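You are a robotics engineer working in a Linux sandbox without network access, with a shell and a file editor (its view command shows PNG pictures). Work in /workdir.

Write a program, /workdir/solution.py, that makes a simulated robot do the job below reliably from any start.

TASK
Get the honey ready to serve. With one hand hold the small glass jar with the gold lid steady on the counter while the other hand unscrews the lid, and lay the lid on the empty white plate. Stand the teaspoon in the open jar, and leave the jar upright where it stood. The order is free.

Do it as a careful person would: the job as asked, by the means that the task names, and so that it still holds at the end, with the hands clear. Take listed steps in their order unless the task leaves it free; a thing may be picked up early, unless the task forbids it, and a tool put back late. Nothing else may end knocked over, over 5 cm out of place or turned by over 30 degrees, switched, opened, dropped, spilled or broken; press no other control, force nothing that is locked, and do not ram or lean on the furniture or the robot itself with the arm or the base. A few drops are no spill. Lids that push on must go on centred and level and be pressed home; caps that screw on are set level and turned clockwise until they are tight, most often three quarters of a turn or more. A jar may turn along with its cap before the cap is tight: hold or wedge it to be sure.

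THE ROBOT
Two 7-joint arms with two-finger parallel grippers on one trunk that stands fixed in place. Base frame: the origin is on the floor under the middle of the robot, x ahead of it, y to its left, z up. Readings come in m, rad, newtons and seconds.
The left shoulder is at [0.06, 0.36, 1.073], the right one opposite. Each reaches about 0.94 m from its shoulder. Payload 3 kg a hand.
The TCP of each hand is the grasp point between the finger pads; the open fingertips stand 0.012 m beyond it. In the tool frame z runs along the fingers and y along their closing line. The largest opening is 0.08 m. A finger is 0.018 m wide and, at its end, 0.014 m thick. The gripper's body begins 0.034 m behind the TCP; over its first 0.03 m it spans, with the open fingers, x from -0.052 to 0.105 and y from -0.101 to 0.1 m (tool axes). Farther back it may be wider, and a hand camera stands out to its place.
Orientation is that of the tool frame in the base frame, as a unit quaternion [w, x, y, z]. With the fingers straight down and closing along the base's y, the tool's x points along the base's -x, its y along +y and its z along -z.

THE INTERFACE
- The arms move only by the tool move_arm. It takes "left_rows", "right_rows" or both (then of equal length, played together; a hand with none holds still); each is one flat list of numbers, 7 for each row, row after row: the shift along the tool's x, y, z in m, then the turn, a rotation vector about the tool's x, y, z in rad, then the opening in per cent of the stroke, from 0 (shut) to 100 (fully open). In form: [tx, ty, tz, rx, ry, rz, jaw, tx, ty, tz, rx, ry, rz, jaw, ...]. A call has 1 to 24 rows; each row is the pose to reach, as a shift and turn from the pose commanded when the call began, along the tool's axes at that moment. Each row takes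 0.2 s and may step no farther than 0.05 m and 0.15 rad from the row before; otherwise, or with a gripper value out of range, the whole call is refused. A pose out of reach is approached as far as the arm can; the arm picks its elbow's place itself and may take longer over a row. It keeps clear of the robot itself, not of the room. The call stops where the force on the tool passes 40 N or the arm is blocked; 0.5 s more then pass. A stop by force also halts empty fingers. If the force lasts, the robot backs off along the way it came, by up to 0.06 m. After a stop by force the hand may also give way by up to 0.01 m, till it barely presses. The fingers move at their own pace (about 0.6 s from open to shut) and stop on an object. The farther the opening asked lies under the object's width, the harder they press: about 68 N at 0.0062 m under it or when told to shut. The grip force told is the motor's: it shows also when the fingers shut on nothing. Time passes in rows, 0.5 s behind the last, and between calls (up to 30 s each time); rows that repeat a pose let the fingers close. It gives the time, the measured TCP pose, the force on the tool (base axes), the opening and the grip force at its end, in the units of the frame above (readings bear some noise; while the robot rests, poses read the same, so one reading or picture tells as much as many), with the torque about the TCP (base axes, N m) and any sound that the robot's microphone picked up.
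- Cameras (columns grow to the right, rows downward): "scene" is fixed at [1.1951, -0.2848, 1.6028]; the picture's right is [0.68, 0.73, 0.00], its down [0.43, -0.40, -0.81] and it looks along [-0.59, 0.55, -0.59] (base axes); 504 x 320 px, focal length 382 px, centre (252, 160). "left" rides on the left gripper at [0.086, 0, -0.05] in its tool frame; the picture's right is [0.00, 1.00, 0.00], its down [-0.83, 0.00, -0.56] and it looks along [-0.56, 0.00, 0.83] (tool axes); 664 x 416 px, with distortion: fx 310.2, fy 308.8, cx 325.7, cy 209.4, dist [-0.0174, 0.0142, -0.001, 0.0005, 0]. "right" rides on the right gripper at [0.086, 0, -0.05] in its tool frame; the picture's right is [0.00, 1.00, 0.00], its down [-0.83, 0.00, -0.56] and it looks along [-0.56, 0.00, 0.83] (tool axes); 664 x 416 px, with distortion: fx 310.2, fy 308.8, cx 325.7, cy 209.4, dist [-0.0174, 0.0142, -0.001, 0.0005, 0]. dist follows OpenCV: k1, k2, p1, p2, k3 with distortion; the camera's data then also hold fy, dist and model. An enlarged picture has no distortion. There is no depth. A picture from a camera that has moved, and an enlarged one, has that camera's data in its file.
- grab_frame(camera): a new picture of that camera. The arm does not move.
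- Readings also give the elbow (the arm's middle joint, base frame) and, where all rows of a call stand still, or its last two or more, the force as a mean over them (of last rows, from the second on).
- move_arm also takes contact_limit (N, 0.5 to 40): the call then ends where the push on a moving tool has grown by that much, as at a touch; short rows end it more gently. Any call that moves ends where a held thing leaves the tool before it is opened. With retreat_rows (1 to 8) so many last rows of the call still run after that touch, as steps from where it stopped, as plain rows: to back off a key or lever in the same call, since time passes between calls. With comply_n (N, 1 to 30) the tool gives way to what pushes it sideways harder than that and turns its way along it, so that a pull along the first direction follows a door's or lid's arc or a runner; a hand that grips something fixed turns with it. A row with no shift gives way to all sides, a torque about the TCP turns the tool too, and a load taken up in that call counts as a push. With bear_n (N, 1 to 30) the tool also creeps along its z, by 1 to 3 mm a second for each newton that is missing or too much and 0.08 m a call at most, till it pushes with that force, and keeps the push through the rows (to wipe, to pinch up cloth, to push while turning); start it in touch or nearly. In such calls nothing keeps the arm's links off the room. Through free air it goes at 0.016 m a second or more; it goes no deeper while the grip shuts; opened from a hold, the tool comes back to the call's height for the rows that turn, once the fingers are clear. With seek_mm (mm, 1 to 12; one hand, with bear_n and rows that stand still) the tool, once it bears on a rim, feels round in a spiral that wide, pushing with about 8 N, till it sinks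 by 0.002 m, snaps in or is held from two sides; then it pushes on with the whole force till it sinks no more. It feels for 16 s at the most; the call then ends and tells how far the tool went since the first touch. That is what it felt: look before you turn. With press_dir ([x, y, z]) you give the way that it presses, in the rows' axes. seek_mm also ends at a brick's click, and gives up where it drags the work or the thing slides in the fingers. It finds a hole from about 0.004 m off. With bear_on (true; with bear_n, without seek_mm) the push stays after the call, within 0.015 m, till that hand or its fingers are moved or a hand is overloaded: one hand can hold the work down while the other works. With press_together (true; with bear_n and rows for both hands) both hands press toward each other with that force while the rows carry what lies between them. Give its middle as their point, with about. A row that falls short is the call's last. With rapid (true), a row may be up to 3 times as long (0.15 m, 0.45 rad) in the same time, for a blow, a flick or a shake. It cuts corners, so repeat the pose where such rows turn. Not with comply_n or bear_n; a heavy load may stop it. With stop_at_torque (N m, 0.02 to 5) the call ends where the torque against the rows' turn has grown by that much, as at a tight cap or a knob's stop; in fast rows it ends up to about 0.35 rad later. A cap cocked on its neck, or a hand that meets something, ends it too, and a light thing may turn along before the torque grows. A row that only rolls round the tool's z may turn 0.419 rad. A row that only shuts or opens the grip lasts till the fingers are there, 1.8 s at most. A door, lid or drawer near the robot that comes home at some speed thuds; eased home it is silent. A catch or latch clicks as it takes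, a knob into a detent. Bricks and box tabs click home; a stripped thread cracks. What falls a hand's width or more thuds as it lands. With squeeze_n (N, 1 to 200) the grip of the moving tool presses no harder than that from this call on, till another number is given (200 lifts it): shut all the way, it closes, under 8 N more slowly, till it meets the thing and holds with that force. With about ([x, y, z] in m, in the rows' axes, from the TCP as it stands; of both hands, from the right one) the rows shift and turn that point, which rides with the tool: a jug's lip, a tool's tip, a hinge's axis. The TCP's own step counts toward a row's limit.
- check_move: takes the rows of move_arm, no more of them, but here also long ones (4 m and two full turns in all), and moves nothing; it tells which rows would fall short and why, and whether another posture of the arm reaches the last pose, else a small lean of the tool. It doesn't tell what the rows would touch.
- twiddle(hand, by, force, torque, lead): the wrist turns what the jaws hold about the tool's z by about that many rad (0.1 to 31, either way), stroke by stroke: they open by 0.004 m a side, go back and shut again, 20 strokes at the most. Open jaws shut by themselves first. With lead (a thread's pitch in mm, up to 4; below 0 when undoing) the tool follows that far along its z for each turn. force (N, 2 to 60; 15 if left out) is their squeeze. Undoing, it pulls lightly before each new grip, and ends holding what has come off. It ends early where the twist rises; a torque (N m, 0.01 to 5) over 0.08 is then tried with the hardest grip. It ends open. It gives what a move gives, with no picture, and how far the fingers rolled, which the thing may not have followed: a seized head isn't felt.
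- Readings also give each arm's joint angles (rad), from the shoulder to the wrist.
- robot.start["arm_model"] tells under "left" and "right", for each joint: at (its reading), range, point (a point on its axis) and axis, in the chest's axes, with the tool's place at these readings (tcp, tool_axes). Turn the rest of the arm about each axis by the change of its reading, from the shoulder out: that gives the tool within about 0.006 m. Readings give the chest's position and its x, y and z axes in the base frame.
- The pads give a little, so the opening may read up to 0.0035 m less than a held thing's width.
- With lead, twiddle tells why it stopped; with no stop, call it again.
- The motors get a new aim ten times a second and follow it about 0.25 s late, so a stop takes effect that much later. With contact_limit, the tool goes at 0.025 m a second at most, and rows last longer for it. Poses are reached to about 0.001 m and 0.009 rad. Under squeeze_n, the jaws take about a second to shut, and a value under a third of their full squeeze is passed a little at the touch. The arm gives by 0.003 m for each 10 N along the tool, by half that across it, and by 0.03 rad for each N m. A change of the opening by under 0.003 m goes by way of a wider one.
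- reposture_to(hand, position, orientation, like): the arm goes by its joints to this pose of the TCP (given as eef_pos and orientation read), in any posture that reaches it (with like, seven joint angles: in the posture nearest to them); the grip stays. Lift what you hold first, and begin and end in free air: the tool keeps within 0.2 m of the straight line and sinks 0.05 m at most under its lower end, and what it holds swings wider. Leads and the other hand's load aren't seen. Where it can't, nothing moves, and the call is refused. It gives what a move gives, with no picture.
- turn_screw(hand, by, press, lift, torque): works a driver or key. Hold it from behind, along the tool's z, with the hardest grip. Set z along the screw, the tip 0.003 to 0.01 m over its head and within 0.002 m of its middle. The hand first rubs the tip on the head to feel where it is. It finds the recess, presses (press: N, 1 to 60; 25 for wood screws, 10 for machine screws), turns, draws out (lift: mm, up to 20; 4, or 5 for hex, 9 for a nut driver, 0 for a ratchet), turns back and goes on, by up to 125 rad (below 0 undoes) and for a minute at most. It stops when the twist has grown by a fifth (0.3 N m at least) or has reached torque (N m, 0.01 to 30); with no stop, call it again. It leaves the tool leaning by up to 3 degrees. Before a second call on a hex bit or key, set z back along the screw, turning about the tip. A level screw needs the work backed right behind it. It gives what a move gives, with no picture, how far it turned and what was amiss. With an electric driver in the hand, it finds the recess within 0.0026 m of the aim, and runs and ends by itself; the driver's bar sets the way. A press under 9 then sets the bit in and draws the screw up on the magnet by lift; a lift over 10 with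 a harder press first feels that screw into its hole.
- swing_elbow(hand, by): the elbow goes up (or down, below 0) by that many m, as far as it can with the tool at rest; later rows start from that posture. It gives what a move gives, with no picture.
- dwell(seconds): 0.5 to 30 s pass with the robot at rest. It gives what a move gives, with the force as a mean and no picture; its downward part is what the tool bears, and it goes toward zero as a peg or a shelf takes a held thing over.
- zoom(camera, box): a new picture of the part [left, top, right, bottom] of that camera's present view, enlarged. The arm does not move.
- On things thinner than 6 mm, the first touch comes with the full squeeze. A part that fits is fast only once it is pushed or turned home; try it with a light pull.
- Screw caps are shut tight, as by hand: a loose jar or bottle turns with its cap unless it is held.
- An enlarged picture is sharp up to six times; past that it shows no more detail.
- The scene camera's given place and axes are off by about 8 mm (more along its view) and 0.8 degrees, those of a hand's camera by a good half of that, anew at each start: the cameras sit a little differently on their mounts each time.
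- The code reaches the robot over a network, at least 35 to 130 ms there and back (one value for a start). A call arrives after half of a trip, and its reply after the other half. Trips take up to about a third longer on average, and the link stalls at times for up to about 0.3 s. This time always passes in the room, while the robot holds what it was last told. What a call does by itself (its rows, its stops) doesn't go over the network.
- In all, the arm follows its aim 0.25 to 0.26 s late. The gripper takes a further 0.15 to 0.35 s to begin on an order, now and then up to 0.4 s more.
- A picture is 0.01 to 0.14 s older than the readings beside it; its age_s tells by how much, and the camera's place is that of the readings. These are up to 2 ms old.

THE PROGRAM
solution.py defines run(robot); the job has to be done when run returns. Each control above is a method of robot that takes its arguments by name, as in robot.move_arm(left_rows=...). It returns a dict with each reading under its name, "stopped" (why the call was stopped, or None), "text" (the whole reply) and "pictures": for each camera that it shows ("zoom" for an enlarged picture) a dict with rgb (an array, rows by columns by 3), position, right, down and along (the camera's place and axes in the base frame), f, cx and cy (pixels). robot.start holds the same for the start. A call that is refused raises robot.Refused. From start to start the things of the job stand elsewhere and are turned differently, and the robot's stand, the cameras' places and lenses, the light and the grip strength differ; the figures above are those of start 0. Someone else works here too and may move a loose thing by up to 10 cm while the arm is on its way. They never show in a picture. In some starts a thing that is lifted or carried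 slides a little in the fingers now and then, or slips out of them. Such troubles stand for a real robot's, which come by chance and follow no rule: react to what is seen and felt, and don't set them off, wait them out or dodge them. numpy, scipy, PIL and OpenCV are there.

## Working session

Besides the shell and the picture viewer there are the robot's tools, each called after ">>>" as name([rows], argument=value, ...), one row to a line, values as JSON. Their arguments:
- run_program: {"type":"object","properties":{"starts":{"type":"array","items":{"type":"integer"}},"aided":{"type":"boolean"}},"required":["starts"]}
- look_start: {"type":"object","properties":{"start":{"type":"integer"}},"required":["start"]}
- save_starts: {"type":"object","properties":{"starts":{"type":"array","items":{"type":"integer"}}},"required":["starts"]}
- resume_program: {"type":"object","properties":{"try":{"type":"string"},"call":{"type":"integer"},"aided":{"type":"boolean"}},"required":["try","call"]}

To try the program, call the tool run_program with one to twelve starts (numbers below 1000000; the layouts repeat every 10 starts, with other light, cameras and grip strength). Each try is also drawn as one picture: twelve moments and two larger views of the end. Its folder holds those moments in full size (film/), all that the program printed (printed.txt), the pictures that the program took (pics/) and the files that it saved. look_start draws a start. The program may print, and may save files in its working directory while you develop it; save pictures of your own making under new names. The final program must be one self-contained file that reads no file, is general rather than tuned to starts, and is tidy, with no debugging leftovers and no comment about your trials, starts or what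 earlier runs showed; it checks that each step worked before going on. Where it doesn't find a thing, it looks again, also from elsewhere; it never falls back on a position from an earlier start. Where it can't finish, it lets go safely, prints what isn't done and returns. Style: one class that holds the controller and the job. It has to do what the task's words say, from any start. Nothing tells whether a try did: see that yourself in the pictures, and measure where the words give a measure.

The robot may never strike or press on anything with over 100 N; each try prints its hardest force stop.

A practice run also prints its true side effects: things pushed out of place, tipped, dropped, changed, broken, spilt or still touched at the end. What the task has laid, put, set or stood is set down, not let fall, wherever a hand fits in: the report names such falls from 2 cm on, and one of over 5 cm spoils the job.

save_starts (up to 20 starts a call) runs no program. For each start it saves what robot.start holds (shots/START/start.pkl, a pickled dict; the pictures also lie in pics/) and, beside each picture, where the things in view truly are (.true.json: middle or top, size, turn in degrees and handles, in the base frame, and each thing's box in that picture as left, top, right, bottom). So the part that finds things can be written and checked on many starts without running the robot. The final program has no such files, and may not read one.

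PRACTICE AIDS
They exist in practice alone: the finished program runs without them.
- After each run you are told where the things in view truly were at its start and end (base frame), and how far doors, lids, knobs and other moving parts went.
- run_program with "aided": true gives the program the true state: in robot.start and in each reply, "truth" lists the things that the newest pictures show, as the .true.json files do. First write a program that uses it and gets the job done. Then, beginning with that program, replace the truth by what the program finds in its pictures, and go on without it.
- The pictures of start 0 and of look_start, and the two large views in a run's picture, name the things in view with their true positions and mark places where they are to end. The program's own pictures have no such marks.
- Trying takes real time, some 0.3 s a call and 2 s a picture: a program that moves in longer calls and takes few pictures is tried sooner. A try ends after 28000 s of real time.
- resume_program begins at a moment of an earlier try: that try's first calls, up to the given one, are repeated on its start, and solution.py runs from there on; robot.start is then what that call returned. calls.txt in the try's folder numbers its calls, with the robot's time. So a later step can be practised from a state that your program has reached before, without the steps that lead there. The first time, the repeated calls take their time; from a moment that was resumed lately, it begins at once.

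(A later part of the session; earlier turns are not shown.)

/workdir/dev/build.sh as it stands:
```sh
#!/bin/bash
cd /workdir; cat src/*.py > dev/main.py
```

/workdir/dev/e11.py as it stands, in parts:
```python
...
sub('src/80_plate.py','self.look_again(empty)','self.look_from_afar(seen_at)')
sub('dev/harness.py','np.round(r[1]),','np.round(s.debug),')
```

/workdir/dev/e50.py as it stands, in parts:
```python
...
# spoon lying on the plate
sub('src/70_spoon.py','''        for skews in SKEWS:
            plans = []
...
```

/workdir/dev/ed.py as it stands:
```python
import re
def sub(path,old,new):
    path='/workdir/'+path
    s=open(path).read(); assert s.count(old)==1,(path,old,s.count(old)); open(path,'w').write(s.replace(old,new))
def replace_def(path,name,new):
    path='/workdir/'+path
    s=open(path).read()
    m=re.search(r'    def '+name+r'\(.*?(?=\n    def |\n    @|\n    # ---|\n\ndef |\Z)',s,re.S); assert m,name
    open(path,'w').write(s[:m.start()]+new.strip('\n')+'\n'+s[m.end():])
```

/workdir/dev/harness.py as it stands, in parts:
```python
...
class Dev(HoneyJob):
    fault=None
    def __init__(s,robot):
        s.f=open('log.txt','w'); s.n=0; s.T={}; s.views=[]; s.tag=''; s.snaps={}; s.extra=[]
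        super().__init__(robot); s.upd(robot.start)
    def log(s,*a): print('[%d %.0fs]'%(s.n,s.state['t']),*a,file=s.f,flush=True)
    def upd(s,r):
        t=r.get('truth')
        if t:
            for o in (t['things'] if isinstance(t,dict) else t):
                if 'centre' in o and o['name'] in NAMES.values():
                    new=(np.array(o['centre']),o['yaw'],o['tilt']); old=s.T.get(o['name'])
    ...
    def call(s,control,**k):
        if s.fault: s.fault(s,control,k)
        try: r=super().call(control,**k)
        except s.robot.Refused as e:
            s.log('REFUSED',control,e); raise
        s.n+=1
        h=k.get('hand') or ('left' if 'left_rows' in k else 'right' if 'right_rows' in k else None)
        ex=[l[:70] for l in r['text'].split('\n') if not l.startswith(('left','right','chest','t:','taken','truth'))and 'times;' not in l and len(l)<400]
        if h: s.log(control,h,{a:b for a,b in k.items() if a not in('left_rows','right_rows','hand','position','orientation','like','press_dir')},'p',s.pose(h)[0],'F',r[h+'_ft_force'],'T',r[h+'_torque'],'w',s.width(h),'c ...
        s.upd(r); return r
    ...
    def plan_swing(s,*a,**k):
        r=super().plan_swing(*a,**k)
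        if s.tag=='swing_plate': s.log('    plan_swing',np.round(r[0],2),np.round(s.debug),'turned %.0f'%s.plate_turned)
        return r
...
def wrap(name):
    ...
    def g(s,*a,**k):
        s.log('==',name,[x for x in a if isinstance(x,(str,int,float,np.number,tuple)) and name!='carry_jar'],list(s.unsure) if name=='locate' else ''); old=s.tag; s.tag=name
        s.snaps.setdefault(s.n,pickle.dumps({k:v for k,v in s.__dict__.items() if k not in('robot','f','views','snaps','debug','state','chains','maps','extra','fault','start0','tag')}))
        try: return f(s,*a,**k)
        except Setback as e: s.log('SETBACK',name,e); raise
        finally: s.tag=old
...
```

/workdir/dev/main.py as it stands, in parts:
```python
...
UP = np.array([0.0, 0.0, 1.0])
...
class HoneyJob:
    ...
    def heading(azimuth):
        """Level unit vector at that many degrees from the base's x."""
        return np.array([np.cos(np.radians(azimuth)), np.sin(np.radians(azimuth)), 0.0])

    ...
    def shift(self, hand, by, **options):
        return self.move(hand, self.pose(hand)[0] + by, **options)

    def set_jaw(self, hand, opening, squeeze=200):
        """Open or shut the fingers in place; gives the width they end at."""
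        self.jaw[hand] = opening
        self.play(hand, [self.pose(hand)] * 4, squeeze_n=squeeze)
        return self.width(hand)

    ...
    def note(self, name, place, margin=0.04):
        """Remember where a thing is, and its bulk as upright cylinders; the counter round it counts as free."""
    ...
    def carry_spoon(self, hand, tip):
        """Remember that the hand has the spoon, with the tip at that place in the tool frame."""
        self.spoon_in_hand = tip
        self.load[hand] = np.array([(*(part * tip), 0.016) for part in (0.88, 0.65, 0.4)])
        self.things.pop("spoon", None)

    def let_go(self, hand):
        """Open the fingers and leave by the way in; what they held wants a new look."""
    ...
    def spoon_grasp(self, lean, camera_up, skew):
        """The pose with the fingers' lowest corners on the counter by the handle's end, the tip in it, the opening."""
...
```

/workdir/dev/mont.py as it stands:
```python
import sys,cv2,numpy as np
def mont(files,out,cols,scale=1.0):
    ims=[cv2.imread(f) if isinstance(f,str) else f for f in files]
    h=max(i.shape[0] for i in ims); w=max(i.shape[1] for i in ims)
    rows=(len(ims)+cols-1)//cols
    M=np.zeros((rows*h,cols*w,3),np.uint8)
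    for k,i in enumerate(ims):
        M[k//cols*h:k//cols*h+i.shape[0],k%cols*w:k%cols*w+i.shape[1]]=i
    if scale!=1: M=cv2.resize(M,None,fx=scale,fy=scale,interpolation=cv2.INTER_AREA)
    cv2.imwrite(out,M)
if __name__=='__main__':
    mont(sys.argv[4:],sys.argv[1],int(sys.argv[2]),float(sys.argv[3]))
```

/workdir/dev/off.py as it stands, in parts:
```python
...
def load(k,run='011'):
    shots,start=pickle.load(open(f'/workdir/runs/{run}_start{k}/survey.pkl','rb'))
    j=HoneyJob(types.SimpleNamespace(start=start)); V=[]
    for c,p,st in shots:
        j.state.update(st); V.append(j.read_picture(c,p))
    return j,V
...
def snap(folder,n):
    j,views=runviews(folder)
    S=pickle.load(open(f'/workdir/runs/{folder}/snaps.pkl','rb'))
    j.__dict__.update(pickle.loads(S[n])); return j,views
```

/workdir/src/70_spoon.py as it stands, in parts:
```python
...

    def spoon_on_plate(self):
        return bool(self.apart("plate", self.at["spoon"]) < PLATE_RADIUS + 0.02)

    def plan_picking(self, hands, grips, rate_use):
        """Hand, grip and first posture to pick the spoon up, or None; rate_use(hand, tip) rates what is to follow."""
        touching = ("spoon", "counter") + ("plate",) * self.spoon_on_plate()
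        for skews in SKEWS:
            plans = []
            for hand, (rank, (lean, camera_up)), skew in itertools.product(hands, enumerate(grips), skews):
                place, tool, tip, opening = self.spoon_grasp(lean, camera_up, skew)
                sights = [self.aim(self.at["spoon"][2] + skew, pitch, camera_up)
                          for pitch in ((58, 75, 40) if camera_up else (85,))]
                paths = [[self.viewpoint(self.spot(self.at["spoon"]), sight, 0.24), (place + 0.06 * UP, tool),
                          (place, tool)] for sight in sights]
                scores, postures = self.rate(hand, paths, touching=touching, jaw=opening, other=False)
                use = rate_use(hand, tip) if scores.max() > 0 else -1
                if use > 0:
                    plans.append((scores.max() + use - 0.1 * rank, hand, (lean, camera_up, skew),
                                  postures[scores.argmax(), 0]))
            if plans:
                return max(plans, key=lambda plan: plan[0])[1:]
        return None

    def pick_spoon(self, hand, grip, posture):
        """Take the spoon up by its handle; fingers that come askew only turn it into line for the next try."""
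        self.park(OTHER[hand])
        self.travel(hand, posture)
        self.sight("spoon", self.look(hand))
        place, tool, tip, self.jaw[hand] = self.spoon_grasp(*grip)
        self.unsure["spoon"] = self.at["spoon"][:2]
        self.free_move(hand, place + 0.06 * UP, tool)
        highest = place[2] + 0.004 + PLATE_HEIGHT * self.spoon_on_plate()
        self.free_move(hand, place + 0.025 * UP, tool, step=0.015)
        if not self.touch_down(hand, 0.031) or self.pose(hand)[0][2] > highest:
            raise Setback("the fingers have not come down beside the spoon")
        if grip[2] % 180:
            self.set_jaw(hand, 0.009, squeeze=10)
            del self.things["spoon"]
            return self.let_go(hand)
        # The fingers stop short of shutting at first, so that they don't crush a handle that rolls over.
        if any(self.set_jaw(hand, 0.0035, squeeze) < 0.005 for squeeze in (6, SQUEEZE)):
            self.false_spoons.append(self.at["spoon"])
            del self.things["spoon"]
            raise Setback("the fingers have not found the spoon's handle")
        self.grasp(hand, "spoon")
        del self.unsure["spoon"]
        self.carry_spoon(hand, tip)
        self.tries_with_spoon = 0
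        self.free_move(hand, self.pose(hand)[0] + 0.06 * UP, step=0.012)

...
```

```bash
cd /workdir; grep -v "reposture_to\|grab_frame\|dwell" runs/050_start62/log.txt | cut -c1-200 | head -120
```

```text
[0 0s]    TRUTH honey jar [0.844 0.137 0.973] -74.0 0
[0 0s]    TRUTH side plate [1.112 0.196 0.935] 111.0 0
[0 0s]    TRUTH teaspoon [ 0.677 -0.071  0.932] -54.0 0
[0 0s]    TRUTH lid [0.844 0.137 1.017] -74.0 0
[235 387s]    TRUTH honey jar [0.798 0.044 0.973] -76.0 0
[235 387s]    TRUTH side plate [1.117 0.2   0.935] 129.0 0
[235 387s]    TRUTH teaspoon [0.99  0.216 0.932] 47.0 0
[235 387s]    TRUTH lid [0.798 0.044 1.017] -76.0 0
[235 387s] == fetch_spoon [] 
[235 387s] == pick_spoon ['left', (44, True, -30)] 
[238 392s]     find_spoon 1 -> [ 0.9869  0.2161 46.    ] score 3.54 err mm [-3.1  0.1]
[238 392s] SETBACK pick_spoon the spoon is not where it was
[238 392s] SETBACK fetch_spoon the spoon is not where it was
[238 392s] == recover [] 
[239 396s] move_arm left {} p [0.8339 0.2146 1.1063] F [0.5, -0.1, 1.0] T [0.01, -0.01, -0.02] w 0.0799 clr [0.173 0.108] 
[240 397s] move_arm left {} p [0.8336 0.2159 1.1266] F [0.1, -0.4, 0.6] T [-0.05, 0.01, 0.01] w 0.0799 clr [0.189 0.127] 
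[240 397s] == fetch_spoon [] 
[240 397s] == pick_spoon ['left', (44, True, -55)] 
[243 403s]     find_spoon 1 -> [ 0.9869  0.2141 46.    ] score 3.72 err mm [-3.1 -1.9]
[244 407s] move_arm left {} p [0.9654 0.1938 0.9978] F [0.8, 0.2, 0.1] T [-0.04, -0.01, -0.01] w 0.063 clr [0.055 0.042] 
[245 409s] move_arm left {} p [0.9599 0.1909 0.9663] F [-0.5, -0.5, 0.1] T [-0.01, 0.01, 0.01] w 0.063 clr [0.044 0.011] 
[246 414s] move_arm left {'contact_limit': 2.5} p [0.9609 0.1909 0.94  ] F [0.8, 0.2, -0.9] T [-0.03, 0.0, -0.01] w 0.063 clr [ 0.042 -0.011] ['stopped in row 21 (left hand): the force on the tool cha
[247 419s] move_arm left {'squeeze_n': 10} p [0.9611 0.1909 0.9437] F [-1.2, 0.8, 5.6] T [-0.03, -0.01, 0.01] w 0.0075 clr [ 0.041 -0.011] 
[247 419s]    TRUTH teaspoon [0.993 0.215 0.932] 42.0 4
[248 421s] move_arm left {'squeeze_n': 200} p [0.961  0.1908 0.944 ] F [0.6, 0.3, 0.0] T [0.05, 0.0, -0.02] w 0.0255 clr [ 0.042 -0.011] 
[249 423s] move_arm left {} p [0.9083 0.1986 0.9941] F [-1.1, -0.5, -0.4] T [-0.04, 0.02, -0.05] w 0.0255 clr [0.093 0.043] 
[250 425s] move_arm left {} p [0.909  0.199  1.0844] F [0.7, -0.2, -0.5] T [0.0, 0.0, -0.04] w 0.0255 clr [0.141 0.098] 
[251 427s] move_arm left {'squeeze_n': 200} p [0.9091 0.1989 1.0844] F [0.0, 0.0, 1.0] T [0.0, 0.0, 0.01] w 0.0794 clr [0.141 0.098] 
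[251 427s] == locate [] ['spoon']
[254 431s]     find_spoon 1 -> [ 0.9849  0.2101 43.    ] score 2.48 err mm [-8.1 -4.9]
[254 431s] == fetch_spoon [] 
[254 431s] == pick_spoon ['left', (44, True, -55)] 
[257 438s]     find_spoon 1 -> [ 0.9849  0.2101 43.    ] score 3.23 err mm [-8.1 -4.9]
[258 442s] move_arm left {} p [0.9604 0.1906 1.0007] F [-0.4, 0.5, -0.2] T [-0.01, 0.02, 0.0] w 0.0626 clr [0.064 0.045] 
[259 444s] move_arm left {} p [0.96   0.1885 0.9636] F [0.1, -0.3, 1.1] T [-0.05, -0.02, -0.03] w 0.0626 clr [0.051 0.007] 
[260 448s] move_arm left {'contact_limit': 2.5} p [0.9585 0.1878 0.94  ] F [0.1, 0.6, 0.6] T [0.04, -0.03, 0.0] w 0.0626 clr [ 0.043 -0.011] ['stopped in row 18 (left hand): the force on the tool chan
[261 453s] move_arm left {'squeeze_n': 10} p [0.9585 0.1885 0.9432] F [-1.1, -0.5, 5.0] T [-0.01, -0.03, 0.01] w 0.0078 clr [ 0.044 -0.011] 
[261 453s]    TRUTH teaspoon [0.996 0.213 0.932] 39.0 13
[262 455s] move_arm left {'squeeze_n': 200} p [0.9584 0.1884 0.9427] F [0.5, -0.5, 0.1] T [0.0, 0.0, 0.02] w 0.0254 clr [ 0.045 -0.011] 
[262 455s]    TRUTH teaspoon [0.997 0.213 0.932] 40.0 18
[263 457s] move_arm left {} p [0.9072 0.1994 0.9938] F [0.2, 0.1, -0.6] T [0.0, -0.05, 0.03] w 0.0254 clr [0.092 0.044] 
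[264 459s] move_arm left {} p [0.9081 0.2001 1.0851] F [-0.4, 0.1, -0.5] T [0.0, 0.01, -0.01] w 0.0254 clr [0.149 0.099] 
[265 462s] move_arm left {'squeeze_n': 200} p [0.9081 0.1999 1.0856] F [0.0, -0.4, -0.1] T [-0.01, 0.01, 0.01] w 0.0797 clr [0.15  0.101] 
[265 462s] == locate [] ['spoon']
[268 464s]     find_spoon 1 -> [ 0.9809  0.2021 40.    ] score 2.63 err mm [-16.1 -10.9]
[268 464s] == fetch_spoon [] 
[268 464s] == pick_spoon ['left', (44, True, -55)] 
[271 472s]     find_spoon 1 -> [ 0.9809  0.2021 40.    ] score 3.06 err mm [-16.1 -10.9]
[272 477s] move_arm left {} p [0.9572 0.1809 0.9988] F [0.8, -0.3, 0.0] T [-0.04, -0.04, 0.0] w 0.0629 clr [0.062 0.043] 
[273 478s] move_arm left {} p [0.9528 0.1824 0.9657] F [0.2, 0.4, 0.2] T [0.03, -0.01, -0.02] w 0.0629 clr [0.053 0.009] 
[274 483s] move_arm left {'contact_limit': 2.5} p [0.9518 0.1831 0.9401] F [-0.6, -0.8, -0.4] T [0.0, -0.01, 0.03] w 0.0629 clr [ 0.045 -0.011] ['stopped in row 20 (left hand): the force on the tool c
[275 488s] move_arm left {'squeeze_n': 10} p [0.9522 0.1834 0.9427] F [0.5, 0.8, 4.0] T [-0.01, 0.02, 0.03] w 0.0105 clr [ 0.048 -0.011] 
[276 491s] move_arm left {'squeeze_n': 200} p [0.952  0.1833 0.943 ] F [0.1, 0.3, 0.8] T [0.01, 0.02, 0.01] w 0.0282 clr [ 0.049 -0.011] 
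[277 493s] move_arm left {} p [0.9021 0.1966 0.9936] F [0.0, 0.2, 0.7] T [0.01, -0.01, 0.0] w 0.0282 clr [0.095 0.04 ] 
[278 495s] move_arm left {} p [0.9018 0.1958 1.0848] F [-1.0, 0.0, 0.1] T [0.01, 0.01, -0.02] w 0.0282 clr [0.153 0.096] 
[279 497s] move_arm left {'squeeze_n': 200} p [0.9018 0.1959 1.0848] F [-0.3, 0.3, -0.3] T [0.01, 0.02, -0.01] w 0.0798 clr [0.153 0.096] 
[279 497s] == locate [] ['spoon']
[282 500s]     find_spoon 1 -> [ 0.9749  0.2001 34.    ] score 2.67 err mm [-21.1 -12.9]
[282 500s] == fetch_spoon [] 
[282 500s] == pick_spoon ['left', (44, True, -30)] 
[285 509s]     find_spoon 1 -> [ 0.9729  0.1981 34.    ] score 3.25 err mm [-23.1 -14.9]
[286 512s] move_arm left {} p [0.9449 0.1804 1.0007] F [0.4, 0.3, 0.0] T [0.02, 0.0, 0.0] w 0.0498 clr [0.044 0.046] 
[287 514s] move_arm left {} p [0.9433 0.178  0.9653] F [-0.3, -0.6, 0.0] T [0.02, -0.01, 0.04] w 0.0498 clr [0.035 0.01 ] 
[288 518s] move_arm left {'contact_limit': 2.5} p [0.9446 0.1805 0.9402] F [-0.6, 0.0, -0.1] T [-0.04, 0.03, 0.02] w 0.0498 clr [ 0.028 -0.006] ['stopped in row 18 (left hand): the force on the tool c
[289 522s] move_arm left {'squeeze_n': 10} p [0.9448 0.1801 0.9426] F [1.7, -0.2, 3.0] T [-0.02, -0.05, -0.01] w 0.0087 clr [ 0.029 -0.008] 
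[289 522s]    TRUTH teaspoon [0.996 0.216 0.932] 39.0 13
[290 524s] move_arm left {'squeeze_n': 200} p [0.9445 0.1801 0.9401] F [-0.2, -0.1, 0.4] T [0.03, -0.03, -0.02] w 0.0265 clr [ 0.029 -0.007] 
[290 524s]    TRUTH teaspoon [0.996 0.216 0.932] 39.0 18
[291 526s] move_arm left {} p [0.8917 0.1747 0.9963] F [-0.1, 0.5, 0.0] T [0.01, 0.02, 0.01] w 0.0265 clr [0.072 0.019] 
[292 528s] move_arm left {} p [0.8918 0.1773 1.0844] F [-0.4, -0.3, 0.1] T [0.0, -0.01, 0.0] w 0.0265 clr [0.128 0.088] 
[293 529s] move_arm left {'squeeze_n': 200} p [0.8917 0.1773 1.0844] F [0.1, -0.1, -0.5] T [0.02, 0.01, -0.03] w 0.0798 clr [0.128 0.088] 
[293 529s] == locate [] ['spoon']
[296 532s]     find_spoon 1 -> [ 0.9809  0.2061 39.    ] score 2.62 err mm [-15.1  -9.9]
[296 532s] == fetch_spoon [] 
[296 532s] == pick_spoon ['left', (44, True, -55)] 
[299 540s]     find_spoon 1 -> [ 0.9809  0.2061 37.    ] score 3.29 err mm [-15.1  -9.9]
[300 544s] move_arm left {} p [0.9534 0.1893 0.9987] F [-0.8, -0.1, -0.7] T [-0.01, -0.01, 0.0] w 0.0629 clr [0.071 0.043] 
[301 545s] move_arm left {} p [0.954  0.1875 0.966 ] F [0.5, -0.2, -0.4] T [0.0, 0.0, 0.01] w 0.0629 clr [0.055 0.01 ] 
[302 550s] move_arm left {'contact_limit': 2.5} p [0.9543 0.1866 0.94  ] F [0.5, -0.2, 0.6] T [-0.01, -0.02, -0.02] w 0.0629 clr [ 0.048 -0.011] ['stops so far: 1, the hardest at 40 N', 'stopped in ro
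[303 555s] move_arm left {'squeeze_n': 10} p [0.9545 0.1871 0.9425] F [-0.6, 0.1, 4.2] T [0.0, -0.04, -0.02] w 0.0086 clr [ 0.048 -0.011] ['stops so far: 1, the hardest at 40 N']
[303 555s]    TRUTH teaspoon [0.996 0.213 0.932] 38.0 13
[304 557s] move_arm left {'squeeze_n': 200} p [0.9545 0.187  0.942 ] F [-0.2, 0.5, 0.2] T [0.0, -0.02, -0.02] w 0.0264 clr [ 0.048 -0.011] ['stops so far: 1, the hardest at 40 N']
[304 557s]    TRUTH teaspoon [0.995 0.213 0.933] 37.0 18
[305 559s] move_arm left {} p [0.9025 0.2021 0.9946] F [-0.4, -0.1, 0.9] T [0.01, -0.01, 0.02] w 0.0264 clr [0.103 0.047] ['stops so far: 1, the hardest at 40 N']
[306 561s] move_arm left {} p [0.9056 0.204  1.0842] F [-0.3, -0.1, -0.1] T [0.0, -0.01, -0.02] w 0.0264 clr [0.157 0.102] ['stops so far: 1, the hardest at 40 N']
[307 564s] move_arm left {'squeeze_n': 200} p [0.9056 0.2039 1.084 ] F [0.2, 0.1, -0.5] T [-0.01, -0.01, -0.02] w 0.0795 clr [0.157 0.102] ['stops so far: 1, the hardest at 40 N']
[307 564s] == locate [] ['spoon']
[310 566s]     find_spoon 1 -> [ 0.9749  0.2041 34.    ] score 2.74 err mm [-20.1  -9.9]
[310 566s] == fetch_spoon [] 
[310 566s] == pick_spoon ['left', (44, True, -30)] 
[313 573s]     find_spoon 1 -> [ 0.9729  0.2001 34.    ] score 3.38 err mm [-22.1 -13.9]
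[314 577s] move_arm left {} p [0.9451 0.184  0.9983] F [0.5, -0.1, -0.4] T [0.02, 0.0, 0.0] w 0.0497 clr [0.051 0.042] ['stops so far: 1, the hardest at 40 N']
[315 578s] move_arm left {} p [0.9446 0.1805 0.9657] F [0.2, -0.6, -0.3] T [0.01, -0.05, 0.01] w 0.0497 clr [0.044 0.009] ['stops so far: 1, the hardest at 40 N']
[316 583s] move_arm left {'contact_limit': 2.5} p [0.9449 0.181  0.9403] F [0.7, 0.3, 0.0] T [0.01, -0.02, 0.0] w 0.0497 clr [ 0.029 -0.006] ['stops so far: 1, the hardest at 40 N', 'stopped in row 19
[317 588s] move_arm left {'squeeze_n': 10} p [0.9445 0.1806 0.9426] F [-0.2, 0.8, 4.4] T [0.02, -0.02, 0.04] w 0.0082 clr [ 0.03  -0.007] ['stops so far: 1, the hardest at 40 N']
[318 590s] move_arm left {'squeeze_n': 200} p [0.9446 0.1805 0.9406] F [-0.3, 0.0, 0.3] T [0.0, 0.0, 0.01] w 0.0263 clr [ 0.028 -0.007] ['stops so far: 1, the hardest at 40 N']
[319 592s] move_arm left {} p [0.8913 0.1781 0.9977] F [0.6, -0.2, 0.3] T [-0.02, 0.02, 0.03] w 0.0263 clr [0.076 0.022] ['stops so far: 1, the hardest at 40 N']
[320 594s] move_arm left {} p [0.892  0.1766 1.0814] F [0.1, 0.0, 0.1] T [0.0, 0.0, -0.01] w 0.0263 clr [0.13  0.084] ['stops so far: 1, the hardest at 40 N']
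[321 596s] move_arm left {'squeeze_n': 200} p [0.892  0.1765 1.0814] F [0.1, 0.1, -0.5] T [0.0, 0.01, -0.02] w 0.0801 clr [0.13  0.084] ['stops so far: 1, the hardest at 40 N']
[321 596s] == locate [] ['spoon']
[324 598s]     find_spoon 1 -> [ 0.9729  0.2001 34.    ] score 2.69 err mm [-22.1 -13.9]
[324 598s] == fetch_spoon [] 
[324 598s] == pick_spoon ['left', (44, True, -55)] 
[327 606s]     find_spoon 1 -> [ 0.9769  0.2041 34.    ] score 3.28 err mm [-18.1  -9.9]
[328 611s] move_arm left {} p [0.948  0.1874 0.9996] F [-0.3, 0.7, 0.1] T [0.0, 0.01, 0.02] w 0.0629 clr [0.081 0.043] ['stops so far: 1, the hardest at 40 N']
[329 612s] move_arm left {} p [0.947  0.1877 0.9638] F [0.0, -0.5, 0.3] T [-0.04, -0.03, 0.02] w 0.0629 clr [0.068 0.008] ['stops so far: 1, the hardest at 40 N']
[330 616s] move_arm left {'contact_limit': 2.5} p [0.9489 0.1877 0.9401] F [0.0, -0.9, -0.2] T [0.04, 0.03, -0.01] w 0.0629 clr [ 0.05  -0.011] ['stops so far: 1, the hardest at 40 N', 'stopped in row
[331 622s] move_arm left {'squeeze_n': 10} p [0.949  0.1882 0.9425] F [1.0, 0.1, 4.4] T [0.0, 0.01, 0.04] w 0.0095 clr [ 0.051 -0.011] ['stops so far: 1, the hardest at 40 N']
[331 622s]    TRUTH teaspoon [0.993 0.214 0.932] 36.0 7
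[332 624s] move_arm left {'squeeze_n': 200} p [0.9489 0.1883 0.9424] F [-0.5, -0.1, 0.3] T [0.02, 0.0, 0.02] w 0.0277 clr [ 0.051 -0.011] ['stops so far: 1, the hardest at 40 N']
[332 624s]    TRUTH teaspoon [0.993 0.214 0.932] 36.0 18
[333 627s] move_arm left {} p [0.9027 0.2044 0.9941] F [0.1, 0.0, -0.2] T [0.03, -0.01, 0.01] w 0.0277 clr [0.102 0.051] ['stops so far: 1, the hardest at 40 N']
[334 629s] move_arm left {} p [0.8979 0.2084 1.0851] F [0.3, 0.7, -0.3] T [0.05, 0.0, -0.03] w 0.0277 clr [0.169 0.104] ['stops so far: 1, the hardest at 40 N']
[335 631s] move_arm left {'squeeze_n': 200} p [0.8979 0.2082 1.085 ] F [0.1, -0.1, 0.7] T [0.01, 0.01, 0.0] w 0.0798 clr [0.169 0.104] ['stops so far: 1, the hardest at 40 N']
[335 631s] == locate [] ['spoon']
[338 635s]     find_spoon 1 -> [ 0.9729  0.2021 34.    ] score 2.72 err mm [-20.1 -11.9]
[338 635s] == fetch_spoon [] 
[338 635s] == pick_spoon ['left', (44, True, -30)] 
[341 641s]     find_spoon 1 -> [ 0.9729  0.2001 34.    ] score 3.35 err mm [-20.1 -13.9]
[342 645s] move_arm left {} p [0.9466 0.1802 0.9991] F [0.6, 0.1, 0.6] T [0.01, -0.01, 0.03] w 0.0498 clr [0.051 0.043] ['stops so far: 1, the hardest at 40 N']
```

View /workdir/runs/050_start62/film.png

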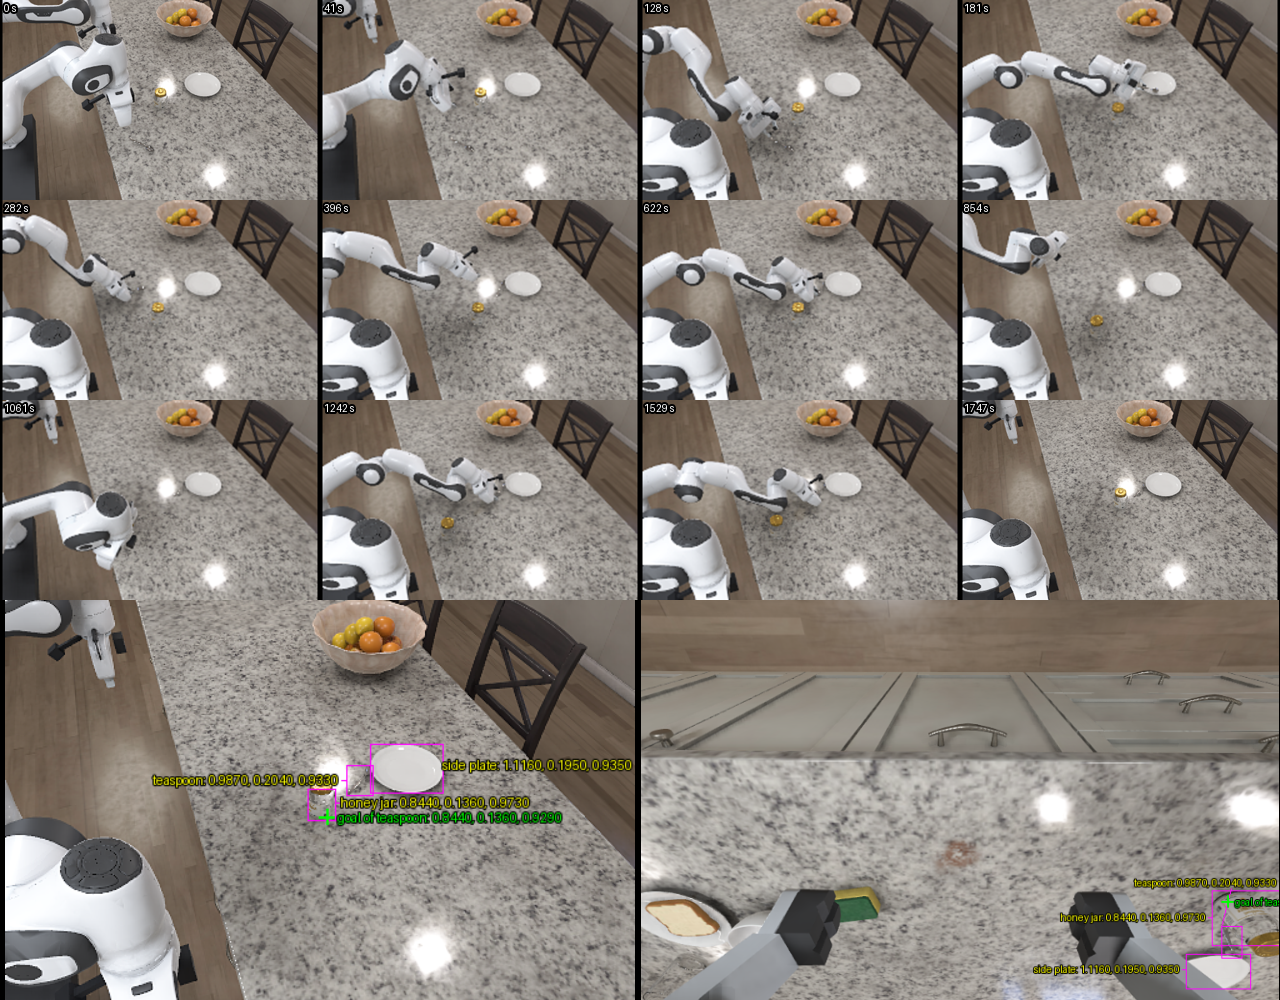

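```bash
cd /workdir; grep -n "stops so far: 2" runs/050_start62/log.txt | head -2 | cut -c1-330; grep -n "^\[30[0-2] " runs/050_start62/log.txt | cut -c1-400; sed -n 298,306p runs/050_start62/calls.txt | cut -c1-300; grep "==" runs/050_start62/log.txt | grep -v "locate\|fetch" | cut -c1-100 | tr '\n' ';' | cut -c1-3500
```

```text
199:[393 763s] move_arm left {'contact_limit': 2.5} p [0.9465 0.1825 0.9401] F [1.3, -1.1, 0.6] T [-0.02, 0.0, 0.06] w 0.05 clr [ 0.027 -0.008] ['stops so far: 2, the hardest at 40 N', 'stopped in row 17 (left hand): the force on the tool passed its limit ']
200:[394 767s] move_arm left {'squeeze_n': 10} p [0.9473 0.1826 0.9421] F [-0.7, 0.0, 3.2] T [-0.01, 0.0, 0.01] w 0.0098 clr [ 0.03 -0.01] ['stops so far: 2, the hardest at 40 N']
87:[300 544s] move_arm left {} p [0.9534 0.1893 0.9987] F [-0.8, -0.1, -0.7] T [-0.01, -0.01, 0.0] w 0.0629 clr [0.071 0.043] 
88:[301 545s] move_arm left {} p [0.954  0.1875 0.966 ] F [0.5, -0.2, -0.4] T [0.0, 0.0, 0.01] w 0.0629 clr [0.055 0.01 ] 
89:[302 550s] move_arm left {'contact_limit': 2.5} p [0.9543 0.1866 0.94  ] F [0.5, -0.2, 0.6] T [-0.01, -0.02, -0.02] w 0.0629 clr [ 0.048 -0.011] ['stops so far: 1, the hardest at 40 N', 'stopped in row 20 (left hand): the force on the tool passed its limit ']
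298 539.9 s dwell
299 540.0 s grab_frame
300 544.0 s move_arm
301 545.3 s move_arm
302 549.9 s move_arm
303 555.1 s move_arm
304 557.2 s move_arm
305 559.2 s move_arm
306 561.4 s move_arm
[235 387s] == pick_spoon ['left', (44, True, -30)] ;[238 392s] == recover [] ;[240 397s] == pick_spoon ['left', (44, True, -55)] ;[254 431s] == pick_spoon ['left', (44, True, -55)] ;[268 464s] == pick_spoon ['left', (44, True, -55)] ;[282 500s] == pick_spoon ['left', (44, True, -30)] ;[296 532s] == pick_spoon ['left', (44, True, -55)] ;[310 566s] == pick_spoon ['left', (44, True, -30)] ;[324 598s] == pick_spoon ['left', (44, True, -55)] ;[338 635s] == pick_spoon ['left', (44, True, -30)] ;[352 665s] == pick_spoon ['left', (44, True, -30)] ;[366 697s] == carry_jar [] ;[366 697s] == take_jar ['left', np.int64(15)] ;[378 734s] == recover [] ;[387 746s] == pick_spoon ['left', (44, True, -30)] ;[401 778s] == pick_spoon ['left', (44, True, -30)] ;[415 810s] == carry_jar [] ;[415 810s] == take_jar ['left', np.int64(15)] ;[437 861s] == pick_spoon ['left', (44, True, -30)] ;[454 899s] == pick_spoon ['left', (44, True, -30)] ;[469 933s] == pick_spoon ['left', (44, True, -30)] ;[483 966s] == pick_spoon ['left', (44, True, -55)] ;[499 1006s] == carry_jar [] ;[502 1026s] == take_jar ['right', np.int64(90)] ;[520 1057s] == pick_spoon ['left', (44, True, -30)] ;[537 1093s] == pick_spoon ['left', (44, True, -30)] ;[551 1124s] == pick_spoon ['left', (44, True, -30)] ;[565 1156s] == pick_spoon ['left', (44, True, -30)] ;[579 1190s] == pick_spoon ['left', (44, True, -30)] ;[593 1223s] == pick_spoon ['left', (44, True, -55)] ;[608 1260s] == pick_spoon ['left', (44, True, -30)] ;[623 1295s] == pick_spoon ['left', (44, True, -30)] ;[637 1329s] == pick_spoon ['left', (44, True, -30)] ;[651 1361s] == carry_jar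 [] ;[653 1380s] == take_jar ['right', np.int64(105)] ;[671 1412s] == pick_spoon ['left', (44, True, -30)] ;[688 1452s] == carry_jar [] ;[690 1468s] == take_jar ['right', np.int64(90)] ;[708 1500s] == pick_spoon ['left', (44, True, -30)] ;[725 1538s] == pick_spoon ['left', (44, True, -30)] ;[739 1569s] == pick_spoon ['left', (44, True, -55)] ;[754 1606s] == carry_jar [] ;[757 1623s] == take_jar ['right', np.int64(90)] ;[775 1656s] == pick_spoon ['left', (44, True, -30)] ;[789 1690s] == wind_up [] ;[789 1690s] == recover [] ;[789 1690s] == push_plate_back [] ;[792 1692s] == recover [] ;[794 1696s] == return_jar [] ;[794 1696s] == carry_jar [] ;[794 1696s] == take_jar ['left', np.int64(-90)] ;
```

```bash
cd /workdir; grep -l "stops so far" runs/*/log.txt; cd dev; cat > e51.py <<'EOF'
from ed import *
sub('src/70_spoon.py','''                          (place, tool)] for sight in sights]
''','''                          (place, tool), (place + self.drag(skew), tool)] for sight in sights]
''')
sub('src/70_spoon.py','''    def spoon_on_plate(self):''','''    def drag(self, skew):
        """Fingers that come askew only turn the spoon into line and draw it this far, for the next try."""
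        return (0.002 * UP - 0.05 * self.heading(self.at["spoon"][2] + skew)) * bool(skew % 180)

    def spoon_on_plate(self):''')
sub('src/70_spoon.py','''        """Take the spoon up by its handle; fingers that come askew only turn it into line for the next try."""
''','')
sub('src/70_spoon.py','''        if grip[2] % 180:
            self.set_jaw(hand, 0.009, squeeze=10)
            del self.things["spoon"]
            return self.let_go(hand)
''','''        drag = self.drag(grip[2])
        if drag.any():
            self.set_jaw(hand, 0.0035, squeeze=6)
            self.shift(hand, drag, step=0.005, contact_limit=8)
            self.unsure["spoon"] = self.at["spoon"][:2] + drag[:2]
            del self.things["spoon"]
            return self.let_go(hand)
''')
EOF
python e51.py && sh build.sh
```

```text
runs/017_start10/log.txt
runs/022_start16/log.txt
runs/037_start2/log.txt
runs/047_start37/log.txt
runs/050_start62/log.txt
```

>>> resume_program(try="049_start62", call=235, aided=true)

```text
start 62: the program ran to its end; ended at 2191 s after 554 calls; force stops 1, the hardest at 40 N; side effects: none; picture: runs/051_start62/film.png
truly, at the start (base frame, m): honey jar middle [0.844, 0.137, 0.973], turned -74.0 degrees; side plate middle [1.112, 0.196, 0.935], turned 111.0 degrees; teaspoon middle [0.677, -0.071, 0.932], turned -54.0 degrees; honey jar top [0.844, 0.137, 0.929], turned -74.0 degrees; lid middle [0.844, 0.137, 1.017], turned -74.0 degrees
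truly, at the end (base frame, m): honey jar middle [0.844, 0.138, 0.973], turned -78.0 degrees; side plate middle [1.118, 0.198, 0.935], turned 129.0 degrees; teaspoon middle [0.737, 0.199, 0.933], turned 0.0 degrees; honey jar top [0.844, 0.138, 0.929], turned -78.0 degrees
truly, parts that move: middle unit top drawer slides from 0 (shut) to 480 (open) mm: 0 at the start, 0 to 0 on the way, 0 at the end; middle unit second drawer slides from 0 (shut) to 480 (open) mm: 0 at the start, 0 to 0 on the way, 0 at the end
Setback: the spoon is not where it was
Setback: the plate is not where it was
Setback: the spoon has slipped out of the left hand
Setback: the spoon has slipped out of the left hand
Setback: the spoon has slipped out of the left hand
Setback: the spoon has slipped out of the left hand
Setback: the spoon has slipped out of the left hand
Setback: the spoon has slipped out of the left hand
Setback: the spoon has slipped out of the left hand
Setback: the spoon has slipped out of the left hand
Setback: the spoon has slipped out of the left hand
Setback: the spoon has slipped out of the left hand
Not done: unscrewing the lid; laying the lid on the plate; standing the spoon in the jar; a last look at it all.
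calls 789 cpu 5590 TRUE lid-plate 0.280 h 0.092 tilt 0 | spoon-jar 0.123 h 0.008 | jar tilt 0
```

```bash
cd /workdir; grep "==\|SETBACK\|plan_swing\|held_tip\|side plate\|find_spoon" runs/051_start62/log.txt | grep -v "== locate\|== fetch\|== recover\|SETBACK fetch" | cut -c1-140 | head -150
```

```text
[0 0s]    TRUTH side plate [1.112 0.196 0.935] 111.0 0
[235 387s]    TRUTH side plate [1.117 0.2   0.935] 129.0 0
[235 387s] == pick_spoon ['left', (44, True, -30)] 
[238 394s]     find_spoon 1 -> [ 0.9869  0.2161 46.    ] score 3.51 err mm [-3.1  0.1]
[238 394s] SETBACK pick_spoon the spoon is not where it was
[240 399s] == pick_spoon ['left', (44, True, -55)] 
[243 404s]     find_spoon 1 -> [ 0.9869  0.2141 46.    ] score 3.69 err mm [-3.1 -1.9]
[247 420s]    TRUTH side plate [1.118 0.198 0.935] 129.0 0
[255 434s]     find_spoon 1 -> [ 0.9515  0.2139 39.    ] score 2.44 err mm [-1.5 -1.1]
[255 434s] == carry_jar [] 
[255 434s] == take_jar ['left', np.int64(15)] 
[275 496s] == pick_spoon ['left', (44, True, 0)] 
[278 503s]     find_spoon 1 -> [ 0.9515  0.2159 39.    ] score 2.81 err mm [-1.5  0.9]
[285 521s] == swing_plate [] 
[285 521s]     plan_swing 2.58 [80. 35. 32.] turned 1
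[291 528s] SETBACK swing_plate the plate is not where it was
[292 530s] == swing_plate [] 
[292 530s]     plan_swing -1.0 [80. 15. 32.] turned 1
[292 530s] == put_away [] 
[296 539s] SETBACK put_away the spoon has slipped out of the left hand
[296 539s] SETBACK swing_plate the spoon has slipped out of the left hand
[303 549s]     find_spoon 1 -> [ 0.731   0.2007 -1.    ] score 3.32 err mm [-2.  -0.3]
[303 549s] == pick_spoon ['left', (25, True, 0)] 
[306 581s]     find_spoon 1 -> [ 0.729   0.2007 -1.    ] score 3.73 err mm [-4.  -0.3]
[313 600s] SETBACK pick_spoon the spoon has slipped out of the left hand
[320 609s]     find_spoon 1 -> [ 0.7174  0.1982 -3.    ] score 2.78 err mm [-1.6 -1.8]
[320 609s] == pick_spoon ['left', (25, True, 0)] 
[323 641s]     find_spoon 1 -> [ 0.7154  0.2002 -1.    ] score 3.37 err mm [-3.6  0.2]
[330 658s] == swing_plate [] 
[330 658s]     plan_swing -1.0 [80. 15. 32.] turned 1
[330 658s] == put_away [] 
[343 684s]     find_spoon 1 -> [0.7601 0.1989 1.    ] score 3.28 err mm [-1.9 -0.1]
[343 684s] == pick_spoon ['left', (25, True, 0)] 
[346 717s]     find_spoon 1 -> [0.7601 0.1989 1.    ] score 3.88 err mm [-1.9 -0.1]
[353 734s] == swing_plate [] 
[353 734s]     plan_swing -1.0 [80. 15. 32.] turned 1
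[353 734s] == put_away [] 
[357 748s] SETBACK put_away the spoon has slipped out of the left hand
[357 748s] SETBACK swing_plate the spoon has slipped out of the left hand
[364 758s]     find_spoon 1 -> [0.7613 0.1972 1.    ] score 3.13 err mm [-1.7  0.2]
[364 758s] == pick_spoon ['left', (25, True, 0)] 
[367 790s]     find_spoon 1 -> [0.7613 0.1972 0.    ] score 3.74 err mm [-1.7  0.2]
[374 808s] == swing_plate [] 
[374 808s]     plan_swing -1.0 [80. 15. 32.] turned 1
[374 808s] == put_away [] 
[387 835s]     find_spoon 1 -> [0.7575 0.2022 3.    ] score 3.37 err mm [-3.5 -0.8]
[387 835s] == pick_spoon ['left', (25, True, 0)] 
[390 867s]     find_spoon 1 -> [0.7575 0.2022 3.    ] score 3.95 err mm [-3.5 -0.8]
[397 884s] == swing_plate [] 
[397 884s]     plan_swing -1.0 [80. 15. 32.] turned 1
[397 884s] == put_away [] 
[400 895s] SETBACK put_away the spoon has slipped out of the left hand
[400 895s] SETBACK swing_plate the spoon has slipped out of the left hand
[407 904s]     find_spoon 1 -> [0.7574 0.1989 0.    ] score 3.53 err mm [-0.6 -0.1]
[407 904s] == pick_spoon ['left', (25, True, 0)] 
[410 937s]     find_spoon 1 -> [0.7574 0.1989 1.    ] score 4.04 err mm [-0.6 -0.1]
[417 954s] == swing_plate [] 
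[417 954s]     plan_swing -1.0 [80. 15. 32.] turned 1
[417 954s] == put_away [] 
[430 980s]     find_spoon 1 -> [0.7571 0.2007 0.    ] score 3.4 err mm [-2.9 -0.3]
[430 980s] == pick_spoon ['left', (25, True, 0)] 
[433 1012s]     find_spoon 1 -> [0.7591 0.2007 1.    ] score 3.91 err mm [-0.9 -0.3]
[440 1030s] SETBACK pick_spoon the spoon has slipped out of the left hand
[447 1038s]     find_spoon 1 -> [ 0.7535  0.2005 -1.    ] score 3.46 err mm [-0.5 -0.5]
[447 1038s] == pick_spoon ['left', (25, True, 0)] 
[450 1071s]     find_spoon 1 -> [0.7535 0.2005 0.    ] score 3.96 err mm [-0.5 -0.5]
[457 1091s] == swing_plate [] 
[457 1091s]     plan_swing -1.0 [80. 15. 32.] turned 1
[457 1091s] == put_away [] 
[468 1115s]     find_spoon 1 -> [0.7586 0.1998 0.    ] score 3.35 err mm [-1.4 -0.2]
[468 1115s] == pick_spoon ['left', (25, True, 0)] 
[471 1147s]     find_spoon 1 -> [0.7566 0.1998 0.    ] score 3.93 err mm [-3.4 -0.2]
[478 1164s] == swing_plate [] 
[478 1164s]     plan_swing -1.0 [80. 15. 32.] turned 1
[478 1164s] == put_away [] 
[489 1188s]     find_spoon 1 -> [0.7607 0.2004 1.    ] score 3.21 err mm [-3.3 -0.6]
[489 1188s] == pick_spoon ['left', (25, True, 0)] 
[492 1221s]     find_spoon 1 -> [0.7607 0.2004 1.    ] score 3.91 err mm [-3.3 -0.6]
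[499 1238s] == swing_plate [] 
[499 1238s]     plan_swing -1.0 [80. 15. 32.] turned 1
[499 1238s] == put_away [] 
[503 1246s] SETBACK put_away the spoon has slipped out of the left hand
[503 1246s] SETBACK swing_plate the spoon has slipped out of the left hand
[510 1255s]     find_spoon 1 -> [0.7485 0.1956 3.    ] score 3.23 err mm [-2.5  0.6]
[510 1255s] == pick_spoon ['left', (25, True, 0)] 
[513 1287s]     find_spoon 1 -> [0.7485 0.1956 3.    ] score 3.8 err mm [-2.5  0.6]
[520 1304s] == swing_plate [] 
[520 1304s]     plan_swing -1.0 [80. 15. 32.] turned 1
[520 1304s] == put_away [] 
[531 1329s]     find_spoon 1 -> [0.7582 0.204  3.    ] score 3.22 err mm [-0.8  0. ]
[531 1329s] == pick_spoon ['left', (25, True, 0)] 
[534 1361s]     find_spoon 1 -> [0.7562 0.204  3.    ] score 3.73 err mm [-2.8  0. ]
[541 1380s] == swing_plate [] 
[541 1380s]     plan_swing -1.0 [80. 15. 32.] turned 1
[541 1380s] == put_away [] 
[554 1407s]     find_spoon 1 -> [ 0.7608  0.1996 -1.    ] score 3.02 err mm [-0.2 -0.4]
[554 1407s] == pick_spoon ['left', (25, True, 0)] 
[557 1439s]     find_spoon 1 -> [0.7608 0.1996 0.    ] score 3.69 err mm [-0.2 -0.4]
[564 1458s] SETBACK pick_spoon the spoon has slipped out of the left hand
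[571 1467s]     find_spoon 1 -> [  0.7591   0.229  347.    ] score 2.73 err mm [-1.9  0. ]
[571 1467s] == pick_spoon ['left', (25, True, 0)] 
[574 1500s]     find_spoon 1 -> [  0.7611   0.229  347.    ] score 3.34 err mm [0.1 0. ]
[581 1517s] == swing_plate [] 
[581 1517s]     plan_swing -1.0 [80. 15. 32.] turned 1
[581 1517s] == put_away [] 
[594 1542s]     find_spoon 1 -> [0.7546 0.1995 0.    ] score 2.74 err mm [-2.4  0.5]
[594 1542s] == pick_spoon ['left', (25, True, 0)] 
[597 1574s]     find_spoon 1 -> [0.7546 0.1995 0.    ] score 3.34 err mm [-2.4  0.5]
[604 1591s] == swing_plate [] 
[604 1591s]     plan_swing -1.0 [80. 15. 32.] turned 1
[604 1591s] == put_away [] 
[617 1616s]     find_spoon 1 -> [0.7608 0.1997 1.    ] score 2.82 err mm [-2.2 -0.3]
[617 1616s] == pick_spoon ['left', (25, True, 0)] 
[620 1648s]     find_spoon 1 -> [0.7608 0.1997 1.    ] score 3.51 err mm [-2.2 -0.3]
[627 1667s] == swing_plate [] 
[627 1667s]     plan_swing -1.0 [80. 15. 32.] turned 1
[627 1667s] == put_away [] 
[638 1691s]     find_spoon 1 -> [0.7588 0.2    1.    ] score 2.83 err mm [-2.2 -0. ]
[638 1691s] == pick_spoon ['left', (25, True, 0)] 
[641 1723s]     find_spoon 1 -> [0.7588 0.2    1.    ] score 3.41 err mm [-2.2 -0. ]
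[648 1742s] == swing_plate [] 
[648 1742s]     plan_swing -1.0 [80. 15. 32.] turned 1
[648 1742s] == put_away [] 
[661 1768s]     find_spoon 1 -> [0.7611 0.199  1.    ] score 2.8 err mm [-0.9 -1. ]
[661 1768s] == pick_spoon ['left', (25, True, 0)] 
[664 1800s]     find_spoon 1 -> [0.7611 0.199  1.    ] score 3.41 err mm [-0.9 -1. ]
[671 1818s] == swing_plate [] 
[671 1818s]     plan_swing -1.0 [80. 15. 32.] turned 1
[671 1818s] == put_away [] 
[682 1842s]     find_spoon 1 -> [0.7597 0.1993 0.    ] score 2.75 err mm [-2.3  0.3]
[682 1842s] == pick_spoon ['left', (25, True, 0)] 
[685 1874s]     find_spoon 1 -> [0.7597 0.1993 1.    ] score 3.48 err mm [-2.3  0.3]
[692 1892s] == swing_plate [] 
[692 1892s]     plan_swing -1.0 [80. 15. 32.] turned 1
[692 1892s] == put_away [] 
[694 1899s] SETBACK put_away the spoon has slipped out of the left hand
[694 1899s] SETBACK swing_plate the spoon has slipped out of the left hand
[701 1908s]     find_spoon 1 -> [0.7429 0.1988 0.    ] score 2.42 err mm [-3.1 -1.2]
[701 1908s] == pick_spoon ['left', (25, True, 0)] 
[704 1940s]     find_spoon 1 -> [0.7429 0.1988 0.    ] score 3.19 err mm [-3.1 -1.2]
[711 1959s] == swing_plate [] 
[711 1959s]     plan_swing -1.0 [80. 15. 32.] turned 1
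[711 1959s] == put_away [] 
[722 1983s]     find_spoon 1 -> [0.762  0.1991 1.    ] score 2.8 err mm [-3.   0.1]
[722 1983s] == pick_spoon ['left', (25, True, 0)] 
[725 2015s]     find_spoon 1 -> [0.764  0.1991 1.    ] score 3.53 err mm [-1.   0.1]
[732 2033s] == swing_plate [] 
[732 2033s]     plan_swing -1.0 [80. 15. 32.] turned 1
[732 2033s] == put_away [] 
[745 2060s]     find_spoon 1 -> [0.7592 0.1998 1.    ] score 2.73 err mm [-1.8 -0.2]
```

```bash
cd /workdir/dev; cat > e52.py <<'EOF'
from ed import *
sub('dev/harness.py','''        if s.fault: s.fault(s,control,k)
''','''        if s.fault: s.fault(s,control,k)
        if time.time()-s.t0>s.limit: raise RuntimeError('dev time limit')
''')
sub('dev/harness.py','''    fault=None
''','''    fault=None
    limit=900
''')
sub('dev/harness.py',"s.extra=[]\n","s.extra=[]; s.t0=time.time()\n")
sub('dev/harness.py',"'start0','tag')","'start0','tag','t0')")
EOF
python e52.py; cat t34.py; cat > t50.py <<'EOF'
from off import *
j,V=snap('051_start62',303)
st=pickle.load(open('/workdir/runs/051_start62/views.pkl','rb'))[3]
print(j.at, j.things.keys())
place,tool,tip,_=j.spoon_grasp(44,True,0)
j.things.pop('spoon',None); j.carry_spoon('left',tip)
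for x in (1.11,1.115,1.12,1.125,1.13,1.14):
    j.note('plate',np.array([x,0.198]))
    out=[]
    for widest in (80,55,40):
      for side in (-1,1):
        t=time.time(); r=j.plan_swing('left',j.at['plate'],tip,side,widest,other=False); out.append((round(float(r[0]),1),np.round(j.debug).tolist()))
    print(x,out,round(time.time()-t,2))
EOF
timeout 500 python t50.py
```

```text
from off import *
j,vs=snap('045_start52',71); print(j.at,j.held); h='left'; tip=j.spoon_in_hand
j.note('jar',np.array([0.68,-0.12]))
for pl in ((1.112,0.196),(1.095,0.2),(1.05,0.2),(1.0,0.21)):
  j.note('plate',np.array(pl))
  for side in (-1,1):
    rows=[]
    for slant in (10,15,25,35):
        r=[]
        for dip in (32,35,38,42):
            sw=[20,30,40,50,60,70,80]
            P=[j.swing_path(tip,side,s,slant,dip) for s in sw]
            gap=min(P[0][2][0][2]+HAND_BALLS[:,:3]@P[0][2][1][2]-HAND_BALLS[:,3])-j.counter
            sc,_=j.rate(h,P,seeds=10,touching=('plate','spoon','counter'),jaw=0,other=False)
            r.append('%2d(%2.0f)'%(max([s for s,c in zip(sw,sc) if c>0],default=0),gap*1000))
        rows.append('%d: '%slant+' '.join(r))
    print(pl,side,' | '.join(rows))
{'jar': array([0.6362, 0.0007]), 'plate': array([1.118, 0.198]), 'spoon': array([ 0.731 ,  0.2007, -1.    ])} dict_keys(['jar', 'plate', 'spoon'])
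1.11 [(2.6, [38.0, 15.0, 38.0]), (2.5, [38.0, 25.0, 32.0]), (2.4, [44.0, 15.0, 38.0]), (2.1, [44.0, 25.0, 32.0]), (2.6, [40.0, 15.0, 38.0]), (2.4, [40.0, 25.0, 32.0])] 0.65
1.115 [(2.4, [38.0, 15.0, 38.0]), (2.2, [38.0, 25.0, 32.0]), (1.9, [44.0, 15.0, 38.0]), (2.5, [34.0, 25.0, 32.0]), (2.3, [40.0, 15.0, 38.0]), (2.6, [32.0, 25.0, 32.0])] 0.73
1.12 [(1.9, [38.0, 15.0, 38.0]), (-1.0, [80.0, 15.0, 32.0]), (2.3, [34.0, 15.0, 38.0]), (2.1, [34.0, 25.0, 32.0]), (2.4, [32.0, 15.0, 38.0]), (2.3, [32.0, 25.0, 32.0])] 0.65
1.125 [(-1.0, [80.0, 15.0, 32.0]), (-1.0, [80.0, 15.0, 32.0]), (2.3, [26.0, 15.0, 38.0]), (2.3, [26.0, 25.0, 32.0]), (2.0, [32.0, 15.0, 38.0]), (2.4, [25.0, 25.0, 32.0])] 0.39
1.13 [(-1.0, [80.0, 15.0, 32.0]), (-1.0, [80.0, 15.0, 32.0]), (-1.0, [55.0, 15.0, 32.0]), (-1.0, [55.0, 15.0, 32.0]), (2.0, [25.0, 15.0, 38.0]), (2.0, [25.0, 25.0, 32.0])] 0.57
1.14 [(-1.0, [80.0, 15.0, 32.0]), (-1.0, [80.0, 15.0, 32.0]), (-1.0, [55.0, 15.0, 32.0]), (-1.0, [55.0, 15.0, 32.0]), (-1.0, [40.0, 15.0, 32.0]), (-1.0, [40.0, 15.0, 32.0])] 0.4
```

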